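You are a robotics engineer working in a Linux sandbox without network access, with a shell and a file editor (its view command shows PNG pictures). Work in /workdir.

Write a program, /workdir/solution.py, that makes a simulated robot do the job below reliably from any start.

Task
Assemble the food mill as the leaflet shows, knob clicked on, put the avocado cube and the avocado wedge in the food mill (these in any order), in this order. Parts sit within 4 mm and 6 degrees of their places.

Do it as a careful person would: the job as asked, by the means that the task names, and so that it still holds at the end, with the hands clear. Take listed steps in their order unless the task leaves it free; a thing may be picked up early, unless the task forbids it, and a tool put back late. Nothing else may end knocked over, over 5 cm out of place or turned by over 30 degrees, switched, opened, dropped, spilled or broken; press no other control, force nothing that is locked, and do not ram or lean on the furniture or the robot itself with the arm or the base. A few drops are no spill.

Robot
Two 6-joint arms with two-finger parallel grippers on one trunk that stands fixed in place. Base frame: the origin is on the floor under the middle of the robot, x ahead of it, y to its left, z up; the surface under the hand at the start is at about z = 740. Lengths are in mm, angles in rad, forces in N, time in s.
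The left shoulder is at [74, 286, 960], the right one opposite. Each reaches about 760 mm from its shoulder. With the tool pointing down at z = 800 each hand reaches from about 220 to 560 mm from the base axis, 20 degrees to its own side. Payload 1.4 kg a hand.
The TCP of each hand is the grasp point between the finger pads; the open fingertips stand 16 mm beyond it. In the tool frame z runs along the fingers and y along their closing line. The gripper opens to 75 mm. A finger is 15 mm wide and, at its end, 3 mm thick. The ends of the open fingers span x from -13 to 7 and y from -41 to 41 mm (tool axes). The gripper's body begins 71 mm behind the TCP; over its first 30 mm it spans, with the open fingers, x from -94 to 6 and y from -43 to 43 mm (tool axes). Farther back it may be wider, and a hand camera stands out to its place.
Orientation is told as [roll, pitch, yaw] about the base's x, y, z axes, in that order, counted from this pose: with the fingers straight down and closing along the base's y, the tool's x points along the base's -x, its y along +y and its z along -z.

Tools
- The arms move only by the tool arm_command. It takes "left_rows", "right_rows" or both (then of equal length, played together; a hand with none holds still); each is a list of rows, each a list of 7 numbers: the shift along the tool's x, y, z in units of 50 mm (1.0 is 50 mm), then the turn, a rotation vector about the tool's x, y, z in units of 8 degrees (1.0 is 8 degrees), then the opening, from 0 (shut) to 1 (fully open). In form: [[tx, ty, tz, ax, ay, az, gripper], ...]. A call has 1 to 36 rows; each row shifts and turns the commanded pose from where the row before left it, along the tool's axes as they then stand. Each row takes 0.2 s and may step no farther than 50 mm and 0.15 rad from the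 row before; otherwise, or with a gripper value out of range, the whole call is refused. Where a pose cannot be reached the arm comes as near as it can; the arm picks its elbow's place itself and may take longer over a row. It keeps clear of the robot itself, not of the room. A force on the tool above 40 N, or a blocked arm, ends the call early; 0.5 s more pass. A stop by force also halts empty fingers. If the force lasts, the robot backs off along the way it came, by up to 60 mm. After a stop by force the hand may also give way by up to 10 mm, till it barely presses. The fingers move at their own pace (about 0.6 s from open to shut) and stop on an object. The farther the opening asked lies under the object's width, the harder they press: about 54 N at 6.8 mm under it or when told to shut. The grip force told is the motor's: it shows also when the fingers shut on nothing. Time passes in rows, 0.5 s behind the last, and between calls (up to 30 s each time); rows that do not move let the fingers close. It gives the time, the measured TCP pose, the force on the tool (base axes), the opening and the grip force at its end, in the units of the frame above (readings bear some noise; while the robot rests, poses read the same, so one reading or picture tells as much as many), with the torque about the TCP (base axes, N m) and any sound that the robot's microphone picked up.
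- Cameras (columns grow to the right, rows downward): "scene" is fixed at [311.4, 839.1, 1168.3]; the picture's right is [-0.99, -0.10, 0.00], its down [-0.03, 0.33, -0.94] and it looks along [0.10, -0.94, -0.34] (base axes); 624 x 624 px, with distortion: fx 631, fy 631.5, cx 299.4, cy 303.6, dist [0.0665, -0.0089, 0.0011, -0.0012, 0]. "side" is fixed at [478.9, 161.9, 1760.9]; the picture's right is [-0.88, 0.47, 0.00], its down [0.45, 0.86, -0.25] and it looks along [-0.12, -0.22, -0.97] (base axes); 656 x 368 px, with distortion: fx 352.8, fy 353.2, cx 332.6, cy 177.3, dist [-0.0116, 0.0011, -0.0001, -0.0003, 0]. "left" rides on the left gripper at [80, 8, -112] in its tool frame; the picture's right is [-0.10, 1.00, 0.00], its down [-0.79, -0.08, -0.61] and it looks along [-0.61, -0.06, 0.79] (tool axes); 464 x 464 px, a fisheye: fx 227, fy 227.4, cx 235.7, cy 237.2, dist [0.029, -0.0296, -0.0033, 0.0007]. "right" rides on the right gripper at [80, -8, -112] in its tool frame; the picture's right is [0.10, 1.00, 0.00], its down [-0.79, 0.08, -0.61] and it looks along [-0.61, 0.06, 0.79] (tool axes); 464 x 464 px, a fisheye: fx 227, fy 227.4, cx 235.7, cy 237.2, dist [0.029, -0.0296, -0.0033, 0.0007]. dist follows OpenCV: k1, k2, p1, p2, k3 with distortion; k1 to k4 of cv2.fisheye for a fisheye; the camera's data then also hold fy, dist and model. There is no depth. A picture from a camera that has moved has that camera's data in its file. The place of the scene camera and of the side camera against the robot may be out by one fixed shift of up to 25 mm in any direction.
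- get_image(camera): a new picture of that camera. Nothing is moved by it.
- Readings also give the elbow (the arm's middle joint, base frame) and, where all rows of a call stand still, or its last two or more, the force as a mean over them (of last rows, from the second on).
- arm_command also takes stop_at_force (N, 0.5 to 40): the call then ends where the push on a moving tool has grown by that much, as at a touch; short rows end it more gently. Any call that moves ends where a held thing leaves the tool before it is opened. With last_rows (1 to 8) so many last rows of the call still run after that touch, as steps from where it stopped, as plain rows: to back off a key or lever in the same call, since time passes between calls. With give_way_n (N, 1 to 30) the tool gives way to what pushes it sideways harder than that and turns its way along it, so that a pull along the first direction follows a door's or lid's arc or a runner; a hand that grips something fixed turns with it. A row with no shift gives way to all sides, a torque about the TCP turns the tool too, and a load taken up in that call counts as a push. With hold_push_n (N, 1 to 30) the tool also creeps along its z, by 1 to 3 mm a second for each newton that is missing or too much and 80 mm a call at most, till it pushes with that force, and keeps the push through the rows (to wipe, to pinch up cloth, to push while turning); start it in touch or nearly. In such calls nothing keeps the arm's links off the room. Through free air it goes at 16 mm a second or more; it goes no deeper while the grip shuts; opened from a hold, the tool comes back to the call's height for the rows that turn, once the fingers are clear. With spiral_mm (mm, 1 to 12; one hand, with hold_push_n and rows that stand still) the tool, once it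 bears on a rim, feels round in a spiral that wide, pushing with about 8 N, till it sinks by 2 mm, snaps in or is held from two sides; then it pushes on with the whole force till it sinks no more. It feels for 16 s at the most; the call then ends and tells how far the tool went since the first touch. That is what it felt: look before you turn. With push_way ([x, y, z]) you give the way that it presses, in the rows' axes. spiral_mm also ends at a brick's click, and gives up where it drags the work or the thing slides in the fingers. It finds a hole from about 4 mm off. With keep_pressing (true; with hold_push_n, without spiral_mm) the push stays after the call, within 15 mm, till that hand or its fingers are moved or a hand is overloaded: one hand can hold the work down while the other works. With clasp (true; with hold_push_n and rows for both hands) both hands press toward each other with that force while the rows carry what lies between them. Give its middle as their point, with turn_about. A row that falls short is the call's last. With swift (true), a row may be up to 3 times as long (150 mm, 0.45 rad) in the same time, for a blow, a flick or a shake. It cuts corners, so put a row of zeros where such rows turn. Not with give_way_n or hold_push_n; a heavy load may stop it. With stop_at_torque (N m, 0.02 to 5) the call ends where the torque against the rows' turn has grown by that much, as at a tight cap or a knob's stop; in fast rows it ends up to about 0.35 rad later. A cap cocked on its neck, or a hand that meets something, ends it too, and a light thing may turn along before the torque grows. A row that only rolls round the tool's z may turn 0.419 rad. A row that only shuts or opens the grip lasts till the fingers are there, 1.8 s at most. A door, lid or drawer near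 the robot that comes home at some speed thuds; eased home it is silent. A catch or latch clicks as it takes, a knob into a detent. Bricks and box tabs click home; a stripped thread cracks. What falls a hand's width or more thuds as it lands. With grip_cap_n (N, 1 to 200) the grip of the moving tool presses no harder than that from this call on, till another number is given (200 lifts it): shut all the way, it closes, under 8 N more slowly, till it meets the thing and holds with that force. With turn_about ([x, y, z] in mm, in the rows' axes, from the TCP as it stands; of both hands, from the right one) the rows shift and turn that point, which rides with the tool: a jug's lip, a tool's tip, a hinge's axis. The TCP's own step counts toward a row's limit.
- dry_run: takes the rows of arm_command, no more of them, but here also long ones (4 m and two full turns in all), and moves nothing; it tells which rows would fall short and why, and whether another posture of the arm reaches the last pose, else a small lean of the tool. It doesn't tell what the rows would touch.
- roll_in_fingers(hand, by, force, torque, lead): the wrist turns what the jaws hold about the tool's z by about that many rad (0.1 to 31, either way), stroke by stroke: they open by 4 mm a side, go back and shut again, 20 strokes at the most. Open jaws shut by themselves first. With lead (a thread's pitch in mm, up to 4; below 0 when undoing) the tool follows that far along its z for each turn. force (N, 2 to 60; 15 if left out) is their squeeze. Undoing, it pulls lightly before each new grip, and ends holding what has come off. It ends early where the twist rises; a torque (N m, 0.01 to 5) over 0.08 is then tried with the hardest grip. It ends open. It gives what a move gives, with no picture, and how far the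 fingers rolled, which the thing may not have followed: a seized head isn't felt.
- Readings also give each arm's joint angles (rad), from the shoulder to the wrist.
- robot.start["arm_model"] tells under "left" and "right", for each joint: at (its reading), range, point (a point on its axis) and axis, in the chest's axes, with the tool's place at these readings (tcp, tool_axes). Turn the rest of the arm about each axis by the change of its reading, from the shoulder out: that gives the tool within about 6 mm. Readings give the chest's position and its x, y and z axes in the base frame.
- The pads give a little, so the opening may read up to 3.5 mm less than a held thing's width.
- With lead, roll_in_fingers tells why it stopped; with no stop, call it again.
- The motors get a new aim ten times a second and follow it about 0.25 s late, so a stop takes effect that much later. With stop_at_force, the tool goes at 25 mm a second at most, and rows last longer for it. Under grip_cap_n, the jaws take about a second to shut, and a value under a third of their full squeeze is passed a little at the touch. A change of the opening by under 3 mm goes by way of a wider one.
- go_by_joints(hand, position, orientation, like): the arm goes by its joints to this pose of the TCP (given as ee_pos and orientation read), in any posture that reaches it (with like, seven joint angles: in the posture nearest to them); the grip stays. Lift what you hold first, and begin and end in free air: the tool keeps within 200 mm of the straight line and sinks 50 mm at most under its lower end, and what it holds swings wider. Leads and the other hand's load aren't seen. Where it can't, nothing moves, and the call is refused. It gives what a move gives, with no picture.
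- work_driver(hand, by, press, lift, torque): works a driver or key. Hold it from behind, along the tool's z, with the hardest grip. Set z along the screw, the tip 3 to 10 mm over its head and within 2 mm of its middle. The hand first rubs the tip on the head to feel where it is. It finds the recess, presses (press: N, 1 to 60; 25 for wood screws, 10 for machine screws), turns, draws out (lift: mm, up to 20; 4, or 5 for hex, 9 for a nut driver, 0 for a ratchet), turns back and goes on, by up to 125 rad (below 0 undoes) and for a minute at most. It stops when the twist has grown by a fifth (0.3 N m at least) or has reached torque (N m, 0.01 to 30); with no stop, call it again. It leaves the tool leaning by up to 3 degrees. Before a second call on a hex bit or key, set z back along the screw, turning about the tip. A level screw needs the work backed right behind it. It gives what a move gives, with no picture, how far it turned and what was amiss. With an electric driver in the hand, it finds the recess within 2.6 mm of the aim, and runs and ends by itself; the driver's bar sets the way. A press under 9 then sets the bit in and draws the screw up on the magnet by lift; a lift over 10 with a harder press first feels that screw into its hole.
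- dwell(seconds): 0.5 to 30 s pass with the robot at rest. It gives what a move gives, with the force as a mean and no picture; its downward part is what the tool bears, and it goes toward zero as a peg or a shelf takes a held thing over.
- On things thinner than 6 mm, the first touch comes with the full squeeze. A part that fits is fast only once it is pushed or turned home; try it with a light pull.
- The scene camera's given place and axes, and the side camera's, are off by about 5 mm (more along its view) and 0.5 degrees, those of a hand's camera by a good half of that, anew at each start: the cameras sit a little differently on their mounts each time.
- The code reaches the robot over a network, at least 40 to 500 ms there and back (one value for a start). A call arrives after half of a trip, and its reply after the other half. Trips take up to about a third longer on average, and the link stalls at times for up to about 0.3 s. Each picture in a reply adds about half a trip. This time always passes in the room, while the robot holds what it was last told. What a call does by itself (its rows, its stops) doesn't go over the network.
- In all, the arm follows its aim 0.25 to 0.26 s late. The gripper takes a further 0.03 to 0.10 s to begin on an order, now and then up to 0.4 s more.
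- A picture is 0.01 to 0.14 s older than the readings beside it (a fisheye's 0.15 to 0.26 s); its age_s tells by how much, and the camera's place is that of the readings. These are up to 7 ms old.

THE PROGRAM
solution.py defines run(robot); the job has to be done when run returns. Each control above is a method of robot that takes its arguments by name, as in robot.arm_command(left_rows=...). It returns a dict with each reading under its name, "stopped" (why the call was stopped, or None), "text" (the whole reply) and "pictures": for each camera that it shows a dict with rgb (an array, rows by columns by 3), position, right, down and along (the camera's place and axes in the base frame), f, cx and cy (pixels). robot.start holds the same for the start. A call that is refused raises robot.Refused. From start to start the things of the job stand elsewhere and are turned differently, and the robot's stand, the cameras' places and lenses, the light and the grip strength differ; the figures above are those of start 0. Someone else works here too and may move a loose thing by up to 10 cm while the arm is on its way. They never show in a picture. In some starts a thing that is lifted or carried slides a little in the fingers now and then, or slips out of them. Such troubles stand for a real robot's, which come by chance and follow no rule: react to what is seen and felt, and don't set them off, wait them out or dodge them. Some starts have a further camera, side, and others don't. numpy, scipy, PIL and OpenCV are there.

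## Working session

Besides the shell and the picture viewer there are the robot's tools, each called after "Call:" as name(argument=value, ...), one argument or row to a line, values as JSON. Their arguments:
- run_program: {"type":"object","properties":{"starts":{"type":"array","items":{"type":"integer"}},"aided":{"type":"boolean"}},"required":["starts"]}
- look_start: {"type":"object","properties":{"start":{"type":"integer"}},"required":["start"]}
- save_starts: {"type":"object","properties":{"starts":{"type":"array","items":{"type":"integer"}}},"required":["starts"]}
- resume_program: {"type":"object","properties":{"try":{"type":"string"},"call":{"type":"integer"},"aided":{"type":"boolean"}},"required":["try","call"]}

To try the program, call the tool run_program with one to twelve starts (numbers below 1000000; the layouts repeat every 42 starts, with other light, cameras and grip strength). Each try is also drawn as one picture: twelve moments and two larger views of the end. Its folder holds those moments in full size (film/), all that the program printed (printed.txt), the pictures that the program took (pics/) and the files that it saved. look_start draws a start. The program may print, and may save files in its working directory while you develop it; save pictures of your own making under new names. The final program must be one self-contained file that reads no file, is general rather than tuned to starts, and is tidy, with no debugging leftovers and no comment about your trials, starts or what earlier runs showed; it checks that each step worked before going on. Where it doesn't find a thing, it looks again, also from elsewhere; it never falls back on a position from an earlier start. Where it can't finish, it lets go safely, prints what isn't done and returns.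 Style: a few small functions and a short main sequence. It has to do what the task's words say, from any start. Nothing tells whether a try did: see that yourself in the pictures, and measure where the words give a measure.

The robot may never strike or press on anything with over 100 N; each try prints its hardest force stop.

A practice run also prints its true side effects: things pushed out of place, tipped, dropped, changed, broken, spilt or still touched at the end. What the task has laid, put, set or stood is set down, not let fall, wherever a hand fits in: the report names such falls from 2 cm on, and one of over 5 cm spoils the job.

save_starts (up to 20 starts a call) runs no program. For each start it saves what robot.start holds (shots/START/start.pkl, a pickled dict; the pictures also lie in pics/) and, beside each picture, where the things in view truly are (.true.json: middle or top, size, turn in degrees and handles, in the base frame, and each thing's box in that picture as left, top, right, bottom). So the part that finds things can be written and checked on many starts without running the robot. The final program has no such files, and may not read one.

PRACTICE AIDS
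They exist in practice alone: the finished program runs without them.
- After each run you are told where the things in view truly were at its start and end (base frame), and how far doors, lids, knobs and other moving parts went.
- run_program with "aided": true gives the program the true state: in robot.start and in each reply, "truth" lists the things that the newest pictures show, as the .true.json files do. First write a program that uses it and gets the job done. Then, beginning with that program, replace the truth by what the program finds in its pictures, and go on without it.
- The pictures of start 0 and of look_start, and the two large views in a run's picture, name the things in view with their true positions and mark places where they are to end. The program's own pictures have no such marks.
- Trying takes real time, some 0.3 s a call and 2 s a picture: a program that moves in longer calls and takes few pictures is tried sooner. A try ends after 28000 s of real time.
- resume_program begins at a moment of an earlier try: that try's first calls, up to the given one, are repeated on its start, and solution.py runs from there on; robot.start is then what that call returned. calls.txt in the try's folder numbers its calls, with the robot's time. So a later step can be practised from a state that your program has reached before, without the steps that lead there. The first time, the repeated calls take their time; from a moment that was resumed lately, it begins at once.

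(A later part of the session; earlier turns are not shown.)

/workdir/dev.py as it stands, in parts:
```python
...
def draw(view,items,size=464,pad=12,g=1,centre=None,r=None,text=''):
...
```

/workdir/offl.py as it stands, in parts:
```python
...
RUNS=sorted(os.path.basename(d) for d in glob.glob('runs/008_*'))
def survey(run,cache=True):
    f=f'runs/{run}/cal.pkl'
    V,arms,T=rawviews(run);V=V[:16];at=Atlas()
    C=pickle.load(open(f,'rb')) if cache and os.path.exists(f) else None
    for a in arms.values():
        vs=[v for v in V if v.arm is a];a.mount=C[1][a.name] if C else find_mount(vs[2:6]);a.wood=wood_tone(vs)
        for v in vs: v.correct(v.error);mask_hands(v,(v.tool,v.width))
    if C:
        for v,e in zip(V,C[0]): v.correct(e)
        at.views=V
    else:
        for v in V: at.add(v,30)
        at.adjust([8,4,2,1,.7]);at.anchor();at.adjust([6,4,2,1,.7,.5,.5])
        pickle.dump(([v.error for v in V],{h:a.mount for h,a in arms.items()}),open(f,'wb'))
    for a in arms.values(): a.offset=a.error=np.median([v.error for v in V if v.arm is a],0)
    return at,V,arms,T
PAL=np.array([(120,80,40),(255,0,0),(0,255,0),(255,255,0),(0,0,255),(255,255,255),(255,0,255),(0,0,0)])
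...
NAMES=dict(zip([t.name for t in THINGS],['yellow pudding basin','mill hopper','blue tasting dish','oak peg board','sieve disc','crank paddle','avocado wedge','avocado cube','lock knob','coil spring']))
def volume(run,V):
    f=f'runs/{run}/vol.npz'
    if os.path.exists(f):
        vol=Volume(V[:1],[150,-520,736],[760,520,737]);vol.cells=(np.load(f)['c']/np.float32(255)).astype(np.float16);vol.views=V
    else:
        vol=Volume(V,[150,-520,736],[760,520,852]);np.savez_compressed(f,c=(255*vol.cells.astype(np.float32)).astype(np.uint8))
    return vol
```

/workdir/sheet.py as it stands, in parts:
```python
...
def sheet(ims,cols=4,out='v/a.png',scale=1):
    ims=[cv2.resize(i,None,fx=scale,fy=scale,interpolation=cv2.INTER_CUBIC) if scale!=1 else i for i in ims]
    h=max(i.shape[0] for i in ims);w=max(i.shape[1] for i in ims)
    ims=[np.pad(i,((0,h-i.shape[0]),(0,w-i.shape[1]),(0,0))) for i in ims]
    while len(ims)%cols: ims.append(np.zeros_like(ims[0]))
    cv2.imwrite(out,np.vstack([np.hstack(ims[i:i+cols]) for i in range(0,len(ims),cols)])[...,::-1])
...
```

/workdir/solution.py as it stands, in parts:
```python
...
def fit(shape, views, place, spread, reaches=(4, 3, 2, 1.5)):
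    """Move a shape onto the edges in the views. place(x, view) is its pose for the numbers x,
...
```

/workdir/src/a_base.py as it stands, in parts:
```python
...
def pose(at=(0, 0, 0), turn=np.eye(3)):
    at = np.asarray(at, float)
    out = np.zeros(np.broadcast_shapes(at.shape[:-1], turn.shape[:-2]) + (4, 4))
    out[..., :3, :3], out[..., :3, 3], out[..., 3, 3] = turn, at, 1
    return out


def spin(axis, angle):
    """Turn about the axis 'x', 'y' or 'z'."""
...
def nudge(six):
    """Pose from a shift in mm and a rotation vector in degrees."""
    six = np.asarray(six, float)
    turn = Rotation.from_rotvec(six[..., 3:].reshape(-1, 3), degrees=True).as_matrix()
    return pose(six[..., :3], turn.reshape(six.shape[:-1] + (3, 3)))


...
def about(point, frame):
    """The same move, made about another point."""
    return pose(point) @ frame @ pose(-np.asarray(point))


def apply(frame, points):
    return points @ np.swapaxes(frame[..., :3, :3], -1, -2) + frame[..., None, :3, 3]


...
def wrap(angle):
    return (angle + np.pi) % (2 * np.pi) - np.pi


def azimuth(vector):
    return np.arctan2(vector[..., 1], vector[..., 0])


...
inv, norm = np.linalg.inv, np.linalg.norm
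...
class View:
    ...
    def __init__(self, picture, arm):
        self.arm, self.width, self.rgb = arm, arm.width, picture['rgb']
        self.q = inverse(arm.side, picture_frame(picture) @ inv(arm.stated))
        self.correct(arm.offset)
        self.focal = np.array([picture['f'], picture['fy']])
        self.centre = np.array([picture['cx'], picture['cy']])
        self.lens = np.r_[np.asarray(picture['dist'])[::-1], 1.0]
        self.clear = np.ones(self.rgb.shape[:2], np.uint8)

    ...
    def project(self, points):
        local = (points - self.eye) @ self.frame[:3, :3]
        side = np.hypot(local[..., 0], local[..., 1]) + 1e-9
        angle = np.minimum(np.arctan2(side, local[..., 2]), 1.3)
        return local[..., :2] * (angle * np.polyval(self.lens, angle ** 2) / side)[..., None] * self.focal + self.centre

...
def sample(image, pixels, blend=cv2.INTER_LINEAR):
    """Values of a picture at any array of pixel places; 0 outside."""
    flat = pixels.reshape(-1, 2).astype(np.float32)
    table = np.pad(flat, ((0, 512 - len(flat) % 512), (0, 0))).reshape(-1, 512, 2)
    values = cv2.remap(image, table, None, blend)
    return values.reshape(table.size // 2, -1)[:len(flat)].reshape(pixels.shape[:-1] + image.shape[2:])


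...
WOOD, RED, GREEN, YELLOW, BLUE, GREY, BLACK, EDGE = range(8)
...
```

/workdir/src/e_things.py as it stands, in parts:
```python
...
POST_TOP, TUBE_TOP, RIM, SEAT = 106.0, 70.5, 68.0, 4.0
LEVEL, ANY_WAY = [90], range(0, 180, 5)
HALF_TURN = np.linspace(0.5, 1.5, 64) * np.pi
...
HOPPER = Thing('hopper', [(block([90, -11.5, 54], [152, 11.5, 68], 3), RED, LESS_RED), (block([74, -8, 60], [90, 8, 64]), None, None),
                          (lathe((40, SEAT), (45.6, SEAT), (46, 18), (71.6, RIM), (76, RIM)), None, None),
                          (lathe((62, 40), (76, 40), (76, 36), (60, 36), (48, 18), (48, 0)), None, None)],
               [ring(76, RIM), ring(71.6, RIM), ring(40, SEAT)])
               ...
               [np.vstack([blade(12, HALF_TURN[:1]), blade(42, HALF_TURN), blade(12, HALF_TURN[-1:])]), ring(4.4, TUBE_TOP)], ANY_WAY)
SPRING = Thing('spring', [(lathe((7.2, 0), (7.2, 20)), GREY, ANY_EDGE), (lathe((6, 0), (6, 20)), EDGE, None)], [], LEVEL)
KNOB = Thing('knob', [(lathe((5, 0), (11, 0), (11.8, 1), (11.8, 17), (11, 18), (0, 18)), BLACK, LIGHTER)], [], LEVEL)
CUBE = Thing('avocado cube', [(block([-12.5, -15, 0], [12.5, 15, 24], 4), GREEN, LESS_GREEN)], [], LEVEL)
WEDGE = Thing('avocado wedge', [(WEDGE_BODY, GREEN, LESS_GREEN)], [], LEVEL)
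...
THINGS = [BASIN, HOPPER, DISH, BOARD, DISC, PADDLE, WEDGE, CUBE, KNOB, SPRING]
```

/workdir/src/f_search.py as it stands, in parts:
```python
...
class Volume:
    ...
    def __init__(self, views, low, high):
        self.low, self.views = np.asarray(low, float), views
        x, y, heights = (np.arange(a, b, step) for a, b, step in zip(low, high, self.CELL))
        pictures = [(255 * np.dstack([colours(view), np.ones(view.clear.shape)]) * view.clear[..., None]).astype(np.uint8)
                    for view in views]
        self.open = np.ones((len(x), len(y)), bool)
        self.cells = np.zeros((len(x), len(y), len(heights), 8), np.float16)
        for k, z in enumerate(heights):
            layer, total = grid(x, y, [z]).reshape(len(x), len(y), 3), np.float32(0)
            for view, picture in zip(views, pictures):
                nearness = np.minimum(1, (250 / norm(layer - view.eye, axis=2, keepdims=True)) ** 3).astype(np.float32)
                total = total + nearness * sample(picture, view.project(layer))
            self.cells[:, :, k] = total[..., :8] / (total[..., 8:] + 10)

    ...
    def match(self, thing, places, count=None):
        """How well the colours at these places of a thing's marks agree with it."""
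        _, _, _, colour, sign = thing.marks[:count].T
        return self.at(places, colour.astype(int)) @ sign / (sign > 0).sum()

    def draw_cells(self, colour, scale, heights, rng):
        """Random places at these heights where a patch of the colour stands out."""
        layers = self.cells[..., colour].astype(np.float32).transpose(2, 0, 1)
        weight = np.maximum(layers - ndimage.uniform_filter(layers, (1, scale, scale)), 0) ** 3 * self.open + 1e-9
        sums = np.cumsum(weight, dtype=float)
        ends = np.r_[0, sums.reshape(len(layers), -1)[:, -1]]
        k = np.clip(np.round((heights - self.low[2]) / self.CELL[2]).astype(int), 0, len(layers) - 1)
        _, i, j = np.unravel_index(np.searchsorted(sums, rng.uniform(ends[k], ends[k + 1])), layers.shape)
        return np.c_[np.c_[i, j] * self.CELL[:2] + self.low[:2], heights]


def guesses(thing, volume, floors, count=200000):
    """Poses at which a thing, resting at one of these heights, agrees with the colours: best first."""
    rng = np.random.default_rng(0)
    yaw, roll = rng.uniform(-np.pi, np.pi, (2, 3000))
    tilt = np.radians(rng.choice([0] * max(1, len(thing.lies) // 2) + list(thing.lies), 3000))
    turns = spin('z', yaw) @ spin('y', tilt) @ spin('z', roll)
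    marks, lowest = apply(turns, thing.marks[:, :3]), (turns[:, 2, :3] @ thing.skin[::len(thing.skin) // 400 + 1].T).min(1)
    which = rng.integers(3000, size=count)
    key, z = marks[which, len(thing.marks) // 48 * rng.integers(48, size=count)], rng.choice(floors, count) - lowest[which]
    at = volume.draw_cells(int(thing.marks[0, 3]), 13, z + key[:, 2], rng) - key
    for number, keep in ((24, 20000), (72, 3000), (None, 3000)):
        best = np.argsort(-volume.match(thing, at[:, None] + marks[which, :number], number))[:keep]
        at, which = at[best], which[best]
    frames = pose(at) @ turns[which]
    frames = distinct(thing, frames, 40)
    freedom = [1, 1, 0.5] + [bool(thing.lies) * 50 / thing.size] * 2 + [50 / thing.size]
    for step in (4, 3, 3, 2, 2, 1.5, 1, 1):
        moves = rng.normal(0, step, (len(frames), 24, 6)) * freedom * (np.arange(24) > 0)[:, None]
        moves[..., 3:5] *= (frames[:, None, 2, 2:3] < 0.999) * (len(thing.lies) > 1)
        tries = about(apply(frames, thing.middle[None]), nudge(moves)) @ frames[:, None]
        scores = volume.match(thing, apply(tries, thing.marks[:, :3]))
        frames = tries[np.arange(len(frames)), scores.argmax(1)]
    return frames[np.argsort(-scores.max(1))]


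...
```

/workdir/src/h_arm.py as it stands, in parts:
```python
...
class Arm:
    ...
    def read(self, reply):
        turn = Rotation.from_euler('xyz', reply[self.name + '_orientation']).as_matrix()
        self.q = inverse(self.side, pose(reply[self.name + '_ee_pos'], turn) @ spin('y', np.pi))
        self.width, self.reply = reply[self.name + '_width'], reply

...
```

```bash
cd /workdir; python3 - <<'E'
p='src/e_things.py';s=open(p).read()
s=s.replace("GREEN, LESS_GREEN)], [], LEVEL)","GREEN, LESS_GREEN)])")
s=s.replace("LEVEL, ANY_WAY = [90], range(0, 180, 5)","ON_SIDE, ANY_WAY = [90], range(5, 125, 5)").replace("[], LEVEL)","[], ON_SIDE)")
open(p,'w').write(s)
p='src/f_search.py';s=open(p).read()
s=s.replace("        self.open = np.ones((len(x), len(y)), bool)\n","")
s=s.replace("def draw_cells(self, colour, scale, heights, rng):","def draw_cells(self, colour, heights, area, rng):").replace("(1, scale, scale)), 0) ** 3 * self.open","(1, 13, 13)), 0) ** 3 * area")
a=s.index("def guesses")
s=s[:a]+'''def guesses(thing, volume, floors, area, tilts, count=100000):
    """Poses at which a thing, resting at one of these heights, agrees with the colours: best first."""
    rng = np.random.default_rng(0)
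    yaw, roll = rng.uniform(-np.pi, np.pi, (2, 3000))
    turns = (spin('z', yaw) @ spin('y', np.radians(rng.choice(tilts, 3000))) @ spin('z', roll)).astype(np.float32)
    marks, lowest = apply(turns, thing.marks[:, :3]), (turns[:, 2, :3] @ thing.skin[::len(thing.skin) // 400 + 1].T).min(1)
    which = rng.integers(3000, size=count)
    key, z = marks[which, len(thing.marks) // 48 * rng.integers(48, size=count)], rng.choice(floors, count) - lowest[which]
    at = volume.draw_cells(int(thing.marks[0, 3]), z + key[:, 2], area, rng) - key
    for number, keep in ((16, 12000), (64, 2000), (None, 2000)):
        best = np.argsort(-volume.match(thing, at[:, None] + marks[which, :number], number))[:keep]
        at, which = at[best], which[best]
    frames = distinct(thing, pose(at) @ turns[which], 30)
    freedom = np.array([1, 1, 0.3, 0, 0, 50 / thing.size]) + (len(tilts) > 1) * np.array([0, 0, 0.5, 1, 1, 0])
    for step in (4, 3, 3, 2, 2, 1.5, 1):
        moves = rng.normal(0, step, (len(frames), 20, 6)) * freedom * (np.arange(20) > 0)[:, None]
        tries = about(apply(frames, thing.middle[None]), nudge(moves)) @ frames[:, None]
        scores = volume.match(thing, apply(tries, thing.marks[:, :3]))
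        frames = tries[np.arange(len(frames)), scores.argmax(1)]
    return frames[np.argsort(-scores.max(1))]


def distinct(thing, frames, count):
    """The first poses that differ from those before them in place or turn."""
    axis = frames[:, :3, 1 if thing in (CUBE, WEDGE) else 2]
    keys = np.hstack([apply(frames, thing.middle[None])[:, 0] / 14, 2 * (axis[:, None] * axis[..., None]).reshape(-1, 9)])
    kept, left = [], np.arange(len(frames))
    while len(left) and len(kept) < count:
        kept.append(left[0])
        left = left[norm(keys[left] - keys[left[0]], axis=1) > 1]
    return frames[kept]


def best_views(views, thing, frame, count):
    points = apply(frame, thing.skin[::len(thing.skin) // 50])
    worth = [np.mean(sample(view.clear, view.project(points))) ** 2 / norm(points.mean(0) - view.eye) for view in views]
    return [views[i] for i in np.argsort(worth)[::-1][:count] if worth[i] > 0]


def refine(thing, frame, views, reaches=(4, 3, 2, 1.5)):
    """A thing's pose from its edges, starting at frame, and the share of its outline that lies on edges."""
    centre, tilt = apply(frame, thing.middle[None])[0], 10 * (frame[2, 2] < 0.999 or len(thing.lies) > 1) + 0.1

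    def place(x, i, j):
        return pose(x[..., 6 + 3 * j:9 + 3 * j]) @ about(centre, nudge(x[..., :6])) @ frame

    spread = np.r_[6, 6, 3, tilt, tilt, 15, np.repeat([view.play for view in views], 3)]
    x, hits, counts = fit([thing], views, place, spread, reaches)
    return about(centre, nudge(x[:6])) @ frame, hits.sum() / (counts.sum() + 10)


def find(thing, volume, floors, area):
    """The pose at which a thing shows best, and how well it shows."""
    others = cKDTree(np.vstack([np.zeros((1, 3))] + [apply(t.frame, t.skin[::3]) for t in THINGS if t.frame is not None and t is not thing]))
    found = []
    for tilts in [[0]] + [thing.lies] * bool(thing.lies):
        frames = guesses(thing, volume, floors, area, tilts)
        frames = frames[others.query(apply(frames, thing.middle[None])[:, 0])[0] > 6]
        for frame in distinct(thing, frames, 5 if thing.size < 35 else 3):
            frame, share = refine(thing, frame, best_views(volume.views, thing, frame, 5))
            found.append((share * volume.match(thing, apply(frame, thing.marks[:, :3])), share, frame))
    return sorted(found, key=lambda entry: -entry[0])


def counter_area(volume):
    """The cells over the counter, and those among them that nothing tall stands on."""
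    wood = ndimage.binary_opening(volume.cells[:, :, 1, WOOD] > 0.6, np.ones((3, 3)))
    labels = ndimage.label(wood)[0]
    spots = np.argwhere(labels == np.bincount(labels[wood]).argmax())[:, ::-1].astype(np.int32)
    counter = cv2.fillConvexPoly(np.zeros(wood.shape, np.uint8), cv2.convexHull(spots), 1) > 0
    return counter
'''
open(p,'w').write(s)
p='src/a_base.py';s=open(p).read()
s=s.replace("        self.arm, self.width, self.rgb = arm, arm.width, picture['rgb']","        self.arm, self.width, self.rgb, self.play = arm, arm.width, picture['rgb'], 1.5")
open(p,'w').write(s)
p='offl.py';s=open(p).read()
s=s.replace("    return at,V,arms,T","    for v in V: v.play=.3\n    return at,V,arms,T")
open(p,'w').write(s)
E
cat > t1.py <<'E'
from offl import *
ims=[]
for run in RUNS[:int(sys.argv[1])]:
  at,V,arms,T=survey(run);vol=volume(run,V);print(run,int(run[9:])%42);area=counter_area(vol)
  for th in THINGS: th.frame=None
  for th in THINGS:
    t0=time.time();R=find(th,vol,[740,744,752] if th.size<70 else [740],area|(th is HOPPER));dt=time.time()-t0
    F=np.array([r[2] for r in R]);th.frame=F[0]
    t=T.get(NAMES[th.name]);c=apply(F,th.middle[None])[:,0]-t['centre']
    good=norm(c[:,:2],axis=1)<28;tilt=np.degrees(np.arccos(np.minimum(1,F[:,2,2])))
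    print(f'  {th.name:14s}{dt:.1f}s', ' '.join(f"{'#' if g else '.'}{r[0]:.2f}/{r[1]:.2f}/{tl:.0f}" for g,r,tl in list(zip(good,R,tilt))[:5]),c[0].round(1),'T',t['tilt'],'yaw',int(np.degrees(wrap(azimuth(F[0,:3,0])-np.radians(t['yaw'])))))
    if len(ims)<30: ims.append(draw(best_views(V,th,th.frame,1)[0],[(th,th.frame)],370,8))
sheet(ims,5)
E
python3 t1.py 12
```

```text
008_start126 0
  basin         1.3s #0.27/0.51/0 .0.04/0.18/0 .0.04/0.16/0 [ 0.1 -2.4 -1.4] T 0 yaw 38
  hopper        0.8s #0.40/0.78/0 .0.05/0.16/0 .0.05/0.12/0 [-0.6 -1.4  0.3] T 0 yaw 0
  dish          1.1s #0.67/0.90/0 #0.23/0.50/0 .0.15/0.39/0 [ 1.  -3.3  0.9] T 0 yaw 179
  board         0.8s .0.06/0.16/0 .0.06/0.16/0 .0.04/0.11/0 [-183.8  -58.2   -3.9] T 0 yaw 73
  disc          1.2s #0.60/0.82/0 #0.59/0.82/0 #0.25/0.38/11 .0.13/0.26/30 .0.07/0.17/1 [ 0.9 -0.9  1.5] T 0 yaw 52
  paddle        1.6s #0.29/0.72/49 .0.06/0.21/2 .0.05/0.24/4 .0.05/0.17/37 .0.05/0.16/106 [ 0.1 -2.3  0.9] T 50 yaw 0
  avocado wedge 1.2s #0.10/0.25/0 #0.09/0.25/0 .0.08/0.27/0 .0.08/0.24/0 .0.06/0.21/0 [-0.5 -3.3 -2.2] T 0 yaw 9
  avocado cube  0.6s #0.19/0.36/0 #0.13/0.24/0 .0.11/0.24/0 .0.11/0.20/0 .0.08/0.18/0 [0.7 2.5 3.1] T 0 yaw -89
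  knob          1.2s .0.16/0.35/95 .0.14/0.31/95 .0.09/0.23/0 .0.08/0.16/86 .0.07/0.17/0 [-134.3  196.1    2.5] T 0 yaw 47
  spring        1.1s #0.36/0.67/0 #0.22/0.46/90 .0.21/0.51/91 #0.20/0.46/94 .0.18/0.44/0 [ 0.2 -3.1  0.6] T 0 yaw -59
008_start47 5
  basin         0.8s #0.29/0.54/0 .0.04/0.22/0 .0.04/0.20/0 [ 2.9 -5.3 -2.4] T 0 yaw 108
  hopper        0.8s #0.37/0.75/0 .0.11/0.31/0 .0.04/0.14/0 [ 6.  -5.6  0.9] T 0 yaw 0
  dish          0.6s #0.58/0.77/0 .0.15/0.41/0 .0.13/0.37/0 [-1.9 -3.3 -0.1] T 0 yaw 0
  board         0.7s #0.30/0.57/0 .0.14/0.35/0 .0.13/0.36/0 [-0.9 -6.3  3.1] T 0 yaw 0
  disc          1.2s #0.60/0.83/0 #0.60/0.83/0 #0.23/0.39/8 #0.18/0.32/17 .0.07/0.21/2 [ 0.3 -8.   1. ] T 0 yaw 71
  paddle        1.6s #0.35/0.82/2 #0.35/0.82/2 #0.10/0.31/39 .0.05/0.19/73 .0.04/0.17/5 [-0.7 -6.2 -0.9] T 2 yaw 0
  avocado wedge 0.6s .0.08/0.21/0 .0.07/0.17/0 #0.06/0.15/0 #0.05/0.20/0 #0.05/0.18/0 [-46.8  -3.6   2.3] T 0 yaw -106
  avocado cube  0.8s #0.15/0.33/0 #0.10/0.22/0 .0.10/0.20/0 #0.09/0.20/0 .0.08/0.16/0 [-5.  -0.7 10.6] T 0 yaw 89
  knob          1.2s #0.35/0.59/82 #0.29/0.62/94 #0.27/0.59/0 #0.25/0.50/91 .0.13/0.35/98 [-3.2 -3.2 -0.6] T 85 yaw -125
  spring        1.4s #0.34/0.67/0 .0.20/0.49/91 #0.18/0.39/86 .0.18/0.43/0 #0.16/0.36/87 [ 3.  -7.6 -1.9] T 0 yaw -25
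008_start50 8
  basin         1.0s #0.28/0.52/0 .0.04/0.18/0 .0.04/0.17/0 [ 2.6 -1.9 -1.7] T 0 yaw 77
  hopper        1.0s #0.39/0.78/0 .0.07/0.21/0 .0.03/0.11/0 [ 4.5 -1.1  0.1] T 0 yaw 0
  dish          0.5s #0.58/0.80/0 #0.20/0.45/0 .0.16/0.43/0 [ 1.8 -1.1  0.5] T 0 yaw 179
  board         0.9s .0.14/0.34/0 .0.09/0.22/0 .0.07/0.18/0 [-147.7   51.4   -3. ] T 0 yaw -177
  disc          1.4s #0.62/0.85/0 #0.62/0.86/0 #0.30/0.45/7 #0.24/0.41/19 .0.06/0.17/2 [ 1.1 -3.1  0.9] T 0 yaw -169
  paddle        2.0s #0.35/0.76/55 #0.18/0.44/51 .0.06/0.17/35 .0.06/0.20/3 .0.05/0.19/3 [ 2.2 -0.3  0.1] T 57 yaw -2
  avocado wedge 0.6s #0.14/0.34/0 #0.13/0.31/0 #0.12/0.30/0 .0.10/0.33/0 .0.09/0.26/0 [ 6.2  3.1 -1. ] T 0 yaw -171
  avocado cube  0.5s #0.15/0.29/0 #0.13/0.26/0 .0.11/0.23/0 .0.08/0.17/0 .0.08/0.17/0 [1.8 5.  8.2] T 0 yaw -87
  knob          1.1s #0.44/0.65/78 #0.44/0.66/0 #0.43/0.70/93 #0.43/0.62/85 #0.41/0.63/88 [ 2.  -0.7  0.4] T 143 yaw 12
  spring        1.2s #0.36/0.58/0 .0.22/0.49/96 #0.18/0.39/89 #0.16/0.31/89 .0.16/0.42/0 [ 0.5 -0.5 -0.5] T 0 yaw 76
008_start51 9
  basin         1.0s #0.31/0.57/0 .0.04/0.21/0 .0.04/0.18/0 [ 1.2 13.7 -0.6] T 0 yaw 14
  hopper        0.8s #0.42/0.82/0 .0.06/0.21/0 .0.03/0.11/0 [-5.4 15.9  1.4] T 0 yaw 1
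  dish          0.6s #0.64/0.84/0 #0.63/0.85/0 #0.22/0.49/0 [7.7 9.  0.8] T 0 yaw 1
  board         0.7s #0.40/0.68/0 .0.14/0.36/0 .0.09/0.26/0 [ 7.7 14.6  3.8] T 0 yaw 1
  disc          1.2s #0.54/0.81/0 #0.53/0.81/0 #0.29/0.46/9 #0.16/0.29/15 .0.08/0.21/2 [ 7.9 18.9  0.6] T 0 yaw 49
  paddle        1.7s #0.23/0.66/62 .0.08/0.25/88 .0.07/0.26/62 .0.06/0.22/5 .0.06/0.23/4 [ 8.3 14.9 -0.8] T 65 yaw -1
  avocado wedge 0.5s #0.16/0.42/0 #0.16/0.36/0 #0.15/0.41/0 .0.07/0.22/0 .0.06/0.18/0 [ 8.2  9.2 -0.4] T 0 yaw -172
  avocado cube  0.5s .0.16/0.32/0 #0.16/0.30/0 #0.14/0.33/0 #0.14/0.33/0 #0.12/0.24/0 [-1.8 68.1 -0.5] T 0 yaw -151
  knob          1.0s #0.46/0.74/96 #0.45/0.77/89 #0.44/0.79/83 #0.42/0.74/99 #0.40/0.74/0 [ 2.8 20.4 -1.3] T 0 yaw 168
  spring        1.1s #0.29/0.51/0 .0.22/0.49/94 #0.21/0.46/92 #0.21/0.43/91 .0.19/0.41/93 [2.4 9.3 1.5] T 0 yaw 96
008_start58 16
  basin         0.9s #0.30/0.54/0 .0.05/0.22/0 .0.04/0.19/0 [ 0.4  7.4 -2.2] T 0 yaw -14
  hopper        0.8s #0.46/0.86/0 .0.07/0.21/0 .0.03/0.10/0 [-5.6  6.4  1.7] T 0 yaw 1
  dish          0.5s #0.45/0.72/0 #0.18/0.47/0 .0.14/0.37/0 [5.7 2.9 0.6] T 0 yaw -178
  board         0.7s #0.52/0.76/0 .0.13/0.31/0 .0.10/0.22/0 [5.1 5.3 4.8] T 0 yaw 0
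  disc          1.1s #0.66/0.87/0 #0.58/0.77/1 #0.32/0.46/6 #0.28/0.48/12 .0.18/0.42/1 [4.  8.8 1.7] T 0 yaw -154
  paddle        1.8s #0.28/0.71/56 .0.06/0.18/25 .0.05/0.18/4 .0.05/0.17/4 .0.05/0.17/3 [-1.6  4.8  0.3] T 57 yaw 0
  avocado wedge 0.6s #0.13/0.36/0 .0.09/0.27/0 .0.08/0.26/0 #0.07/0.20/0 #0.06/0.17/0 [ 3.3  5.8 -3.1] T 0 yaw -175
  avocado cube  1.1s .0.14/0.39/0 .0.14/0.28/0 #0.13/0.31/0 .0.12/0.30/0 .0.11/0.23/0 [-51.1  11.   -0.6] T 0 yaw 15
  knob          1.2s #0.31/0.75/0 .0.15/0.28/104 .0.14/0.32/100 .0.14/0.26/100 .0.13/0.29/102 [ 5.5  6.3 -2.3] T 0 yaw -36
  spring        1.7s #0.34/0.63/0 #0.23/0.50/91 #0.17/0.38/91 #0.17/0.42/87 #0.16/0.41/86 [ 7.6  6.4 -0.8] T 0 yaw -136
008_start59 17
  basin         1.1s #0.29/0.51/0 .0.03/0.15/0 .0.03/0.16/0 [ 8.3 15.1 -2.4] T 0 yaw 154
  hopper        0.9s #0.43/0.81/0 .0.06/0.17/0 #0.06/0.16/0 [ 0.2 13.   0.7] T 0 yaw 2
  dish          0.6s #0.60/0.82/0 #0.20/0.46/0 #0.19/0.47/0 [8.5 9.8 0.3] T 0 yaw -178
  board         0.9s .0.13/0.36/0 .0.12/0.31/0 .0.08/0.23/0 [-125.7  179.2   -1.3] T 0 yaw -136
  disc          1.2s #0.59/0.83/0 #0.58/0.83/0 #0.28/0.41/11 #0.25/0.37/11 .0.07/0.17/1 [10.2 16.7  1.3] T 0 yaw 177
  paddle        1.6s .0.06/0.20/103 .0.05/0.16/119 .0.05/0.20/5 .0.05/0.15/2 .0.05/0.16/3 [332.3  76.3  11.6] T 71 yaw -153
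  avocado wedge 0.6s #0.11/0.32/0 #0.11/0.29/0 .0.08/0.26/0 .0.07/0.24/0 .0.07/0.21/0 [ 7.9  8.3 -1.2] T 0 yaw -172
  avocado cube  0.6s #0.15/0.33/0 .0.12/0.28/0 .0.12/0.25/0 .0.09/0.18/0 .0.07/0.16/0 [8.9 5.3 9.2] T 0 yaw -87
  knob          1.5s #0.45/0.71/81 #0.41/0.67/81 #0.40/0.68/91 #0.33/0.63/0 .0.15/0.28/89 [12.7 16.6 -0.7] T 0 yaw 39
  spring        1.2s #0.40/0.70/0 #0.26/0.53/86 #0.23/0.50/106 #0.23/0.49/98 .0.18/0.42/87 [15.2 11.  -0.1] T 0 yaw -138
008_start65 23
  basin         0.7s #0.27/0.51/0 .0.03/0.16/0 .0.02/0.11/0 [ -0.5 -14.2  -2.2] T 0 yaw -41
  hopper        0.8s #0.41/0.78/0 #0.05/0.13/0 #0.04/0.12/0 [  9.2 -16.1   0.7] T 0 yaw -1
  dish          0.6s #0.56/0.76/0 .0.18/0.40/0 #0.17/0.42/0 [-10.3 -14.7   2.3] T 0 yaw 177
  board         1.2s #0.44/0.68/0 .0.11/0.27/0 .0.09/0.26/0 [ -7.3 -20.4   3.6] T 0 yaw -2
  disc          1.2s #0.58/0.81/1 #0.58/0.81/1 .0.15/0.25/14 .0.12/0.26/29 .0.09/0.24/5 [ -6.6 -24.    0.5] T 0 yaw 134
  paddle        1.8s #0.23/0.62/54 #0.14/0.41/57 .0.06/0.21/71 .0.06/0.21/5 .0.04/0.17/3 [ -0.9 -21.9   0.3] T 57 yaw -5
  avocado wedge 0.7s #0.11/0.26/0 #0.10/0.26/0 .0.09/0.26/0 #0.07/0.19/0 #0.04/0.10/0 [ -9.1 -14.3  -1.6] T 0 yaw 4
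  avocado cube  1.0s .0.14/0.26/0 #0.11/0.27/0 .0.10/0.24/0 .0.08/0.16/0 .0.07/0.15/0 [  4.7 -70.5  -2.9] T 0 yaw 29
  knob          1.0s #0.43/0.70/93 #0.42/0.70/86 #0.42/0.70/92 #0.39/0.66/98 #0.35/0.60/81 [ -1.7 -25.3  -1.3] T 0 yaw -112
  spring        1.7s #0.34/0.72/91 #0.29/0.67/74 .0.17/0.39/88 .0.16/0.38/92 #0.14/0.33/0 [  0.  -25.3   0.1] T 90 yaw -5
008_start67 25
  basin         1.1s #0.27/0.50/0 .0.02/0.16/0 [ 4.7 -0.5 -1.5] T 0 yaw -114
  hopper        1.2s #0.34/0.74/0 .0.07/0.25/0 .0.06/0.20/0 [6.4 0.3 1.3] T 0 yaw -1
  dish          0.7s #0.40/0.67/0 .0.17/0.42/0 .0.10/0.34/0 [ 3.3  1.3 -0.2] T 0 yaw 179
  board         1.1s #0.20/0.45/0 .0.09/0.21/0 .0.08/0.23/0 [ 3.   0.7 -5. ] T 0 yaw 0
  disc          1.5s #0.56/0.87/0 #0.56/0.86/0 #0.39/0.60/4 #0.16/0.30/14 .0.08/0.24/8 [4.4 1.3 0.3] T 0 yaw 129
  paddle        2.1s #0.30/0.70/47 #0.13/0.34/43 #0.07/0.23/1 .0.06/0.20/55 .0.05/0.18/5 [ 3.  -2.  -0.5] T 50 yaw -2
  avocado wedge 0.6s #0.11/0.36/0 #0.10/0.25/0 #0.09/0.22/0 #0.07/0.20/0 .0.06/0.17/0 [ 4.5 -2.6 -2.2] T 0 yaw -5
  avocado cube  0.6s #0.16/0.34/0 .0.12/0.27/0 #0.11/0.28/0 #0.10/0.25/0 .0.08/0.19/0 [6.7 2.9 1.2] T 0 yaw -89
  knob          1.3s .0.12/0.27/97 .0.12/0.24/88 .0.10/0.22/98 .0.09/0.21/93 .0.09/0.23/0 [-240.5 -113.4    0.6] T 0 yaw 132
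  spring        1.2s #0.31/0.55/0 #0.20/0.41/88 #0.19/0.44/91 #0.16/0.34/88 .0.14/0.39/0 [4.6 1.1 0.8] T 0 yaw -89
008_start69 27
  basin         0.7s #0.27/0.48/0 [-0.1 12.1 -3.1] T 0 yaw 122
  hopper        0.8s #0.37/0.73/0 .0.05/0.15/0 .0.04/0.15/0 [-6.3  9.1  0.4] T 0 yaw 1
  dish          0.6s #0.50/0.70/0 #0.17/0.45/0 .0.17/0.42/0 [-0.1  6.4  1.1] T 0 yaw -178
  board         0.8s #0.29/0.52/0 .0.13/0.32/0 .0.10/0.28/0 [4.6 7.8 1.7] T 0 yaw 0
  disc          1.6s #0.55/0.79/1 #0.53/0.79/1 #0.33/0.47/4 .0.11/0.25/46 .0.08/0.19/1 [ 3.5 13.7 -1.3] T 0 yaw -102
  paddle        1.6s #0.33/0.66/55 #0.05/0.18/5 .0.05/0.14/28 .0.04/0.12/18 .0.03/0.16/4 [3.2 4.8 0.6] T 57 yaw 0
  avocado wedge 0.6s #0.12/0.32/0 #0.12/0.30/0 #0.11/0.30/0 #0.07/0.17/0 #0.04/0.12/0 [ 4.9  7.  -1.8] T 0 yaw -174
  avocado cube  0.6s .0.14/0.30/0 .0.10/0.26/0 .0.10/0.18/0 .0.09/0.20/0 .0.09/0.19/0 [22.8 58.6 -2. ] T 0 yaw 25
  knob          1.3s #0.22/0.56/0 .0.17/0.35/88 .0.13/0.25/89 .0.13/0.26/90 .0.12/0.25/92 [ 4.3  7.4 -1.8] T 180 yaw 125
  spring        1.3s #0.39/0.60/0 .0.20/0.46/90 #0.20/0.40/87 #0.18/0.40/91 #0.17/0.35/83 [-1.6  8.3 -0.8] T 0 yaw -28
008_start73 31
  basin         0.8s #0.27/0.52/0 .0.03/0.16/0 #0.03/0.14/0 [14.9  1.4 -0.4] T 0 yaw -27
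  hopper        0.8s #0.34/0.78/0 .0.04/0.14/0 .0.03/0.12/0 [15.3  2.1  0.3] T 0 yaw 0
  dish          1.1s #0.48/0.65/0 #0.16/0.36/0 .0.14/0.35/0 [15.2  1.5  2.5] T 0 yaw 0
  board         1.1s #0.45/0.73/0 .0.08/0.21/0 .0.05/0.14/0 [16.4  0.5  4.9] T 0 yaw 0
  disc          1.8s #0.60/0.83/0 #0.60/0.83/0 #0.19/0.38/17 #0.18/0.32/13 .0.06/0.18/4 [16.6  1.7  1.2] T 0 yaw -120
  paddle        1.8s #0.30/0.73/55 .0.08/0.23/57 .0.07/0.22/73 .0.05/0.18/2 .0.04/0.17/5 [15.8  0.6  0.3] T 57 yaw -1
  avocado wedge 0.9s #0.12/0.35/0 #0.11/0.28/0 .0.07/0.20/0 #0.07/0.16/0 #0.05/0.13/0 [14.8  0.1  1.9] T 0 yaw -4
  avocado cube  0.7s #0.14/0.30/0 #0.11/0.25/0 .0.10/0.23/0 .0.10/0.24/0 .0.07/0.15/0 [10.3 -0.7  4.8] T 0 yaw -88
  knob          1.1s #0.29/0.69/84 #0.28/0.65/82 #0.26/0.66/91 #0.24/0.62/92 #0.24/0.72/0 [15.9  1.  -1.2] T 0 yaw 28
  spring        1.9s #0.32/0.56/0 .0.20/0.48/89 #0.18/0.42/87 #0.16/0.38/87 #0.16/0.41/88 [16.7  1.  -0.6] T 0 yaw -140
008_start77 35
  basin         1.1s #0.29/0.53/0 .0.06/0.22/0 .0.04/0.17/0 [-5.1  3.4 -1. ] T 0 yaw -101
  hopper        0.8s #0.45/0.82/0 #0.06/0.17/0 .0.05/0.17/0 [-6.7  3.3  0.4] T 0 yaw 0
  dish          0.6s #0.65/0.85/0 #0.24/0.52/0 #0.20/0.47/0 [-4.2  1.6  1.4] T 0 yaw 0
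  board         1.1s #0.30/0.59/0 .0.15/0.39/0 .0.14/0.34/0 [-3.3  1.6  3.2] T 0 yaw 0
  disc          1.2s #0.58/0.83/0 #0.58/0.84/0 #0.38/0.58/1 #0.22/0.33/13 #0.19/0.33/12 [-4.4  3.7  0.9] T 0 yaw 35
  paddle        1.9s #0.35/0.80/2 #0.35/0.80/2 .0.07/0.23/112 .0.06/0.20/51 .0.05/0.19/1 [-4.5  2.8 -0.3] T 2 yaw 0
  avocado wedge 0.7s #0.14/0.35/0 #0.14/0.40/0 #0.12/0.33/0 #0.08/0.18/0 .0.07/0.19/0 [-6.7  1.2 -2.3] T 0 yaw -175
  avocado cube  0.8s #0.13/0.25/0 .0.13/0.28/0 #0.11/0.24/0 .0.08/0.16/0 .0.08/0.16/0 [-3.7  7.1  7.3] T 0 yaw 90
  knob          1.2s #0.43/0.80/91 #0.42/0.74/99 #0.42/0.81/84 #0.37/0.70/98 #0.36/0.71/92 [-5.   4.4 -1.3] T 0 yaw 12
  spring        1.4s #0.39/0.72/0 #0.24/0.49/92 #0.21/0.42/93 .0.20/0.48/97 #0.17/0.38/87 [-3.8  3.   0. ] T 0 yaw 69
008_start86 2
  basin         1.1s #0.27/0.50/0 .0.04/0.20/0 .0.03/0.17/0 [ 8.5 -0.4 -2.5] T 0 yaw 55
  hopper        1.6s #0.41/0.77/0 .0.06/0.19/0 #0.05/0.16/0 [ 7.6 -0.2  0.2] T 0 yaw 0
  dish          0.7s #0.55/0.76/0 #0.18/0.43/0 .0.15/0.41/0 [10.1 -2.   0.9] T 0 yaw -179
  board         1.4s #0.17/0.47/0 .0.13/0.31/0 .0.06/0.16/0 [10.7  1.4 -0.8] T 0 yaw -1
  disc          1.5s #0.57/0.82/0 #0.57/0.81/0 #0.27/0.49/8 #0.17/0.34/17 .0.11/0.29/1 [9.4 0.7 1.2] T 0 yaw 28
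  paddle        2.7s #0.37/0.84/2 #0.37/0.84/2 .0.13/0.44/3 .0.07/0.22/55 .0.06/0.19/117 [ 9.6 -0.2  0.1] T 2 yaw 0
  avocado wedge 0.7s #0.14/0.36/0 #0.13/0.32/0 .0.09/0.27/0 #0.07/0.19/0 .0.06/0.20/0 [10.3 -1.2 -2. ] T 0 yaw -173
  avocado cube  1.0s #0.17/0.30/0 #0.13/0.30/0 #0.13/0.23/0 .0.12/0.29/0 .0.08/0.17/0 [8.2 3.3 6. ] T 0 yaw -88
  knob          1.9s #0.13/0.31/90 .0.12/0.29/91 .0.10/0.26/93 .0.09/0.35/0 .0.08/0.21/0 [-21.8  13.4  -1.2] T 0 yaw 17
  spring        1.8s #0.24/0.48/0 #0.23/0.56/91 .0.19/0.46/95 .0.17/0.45/0 .0.17/0.43/0 [ 9.2 -1.1  5.8] T 0 yaw -125
```

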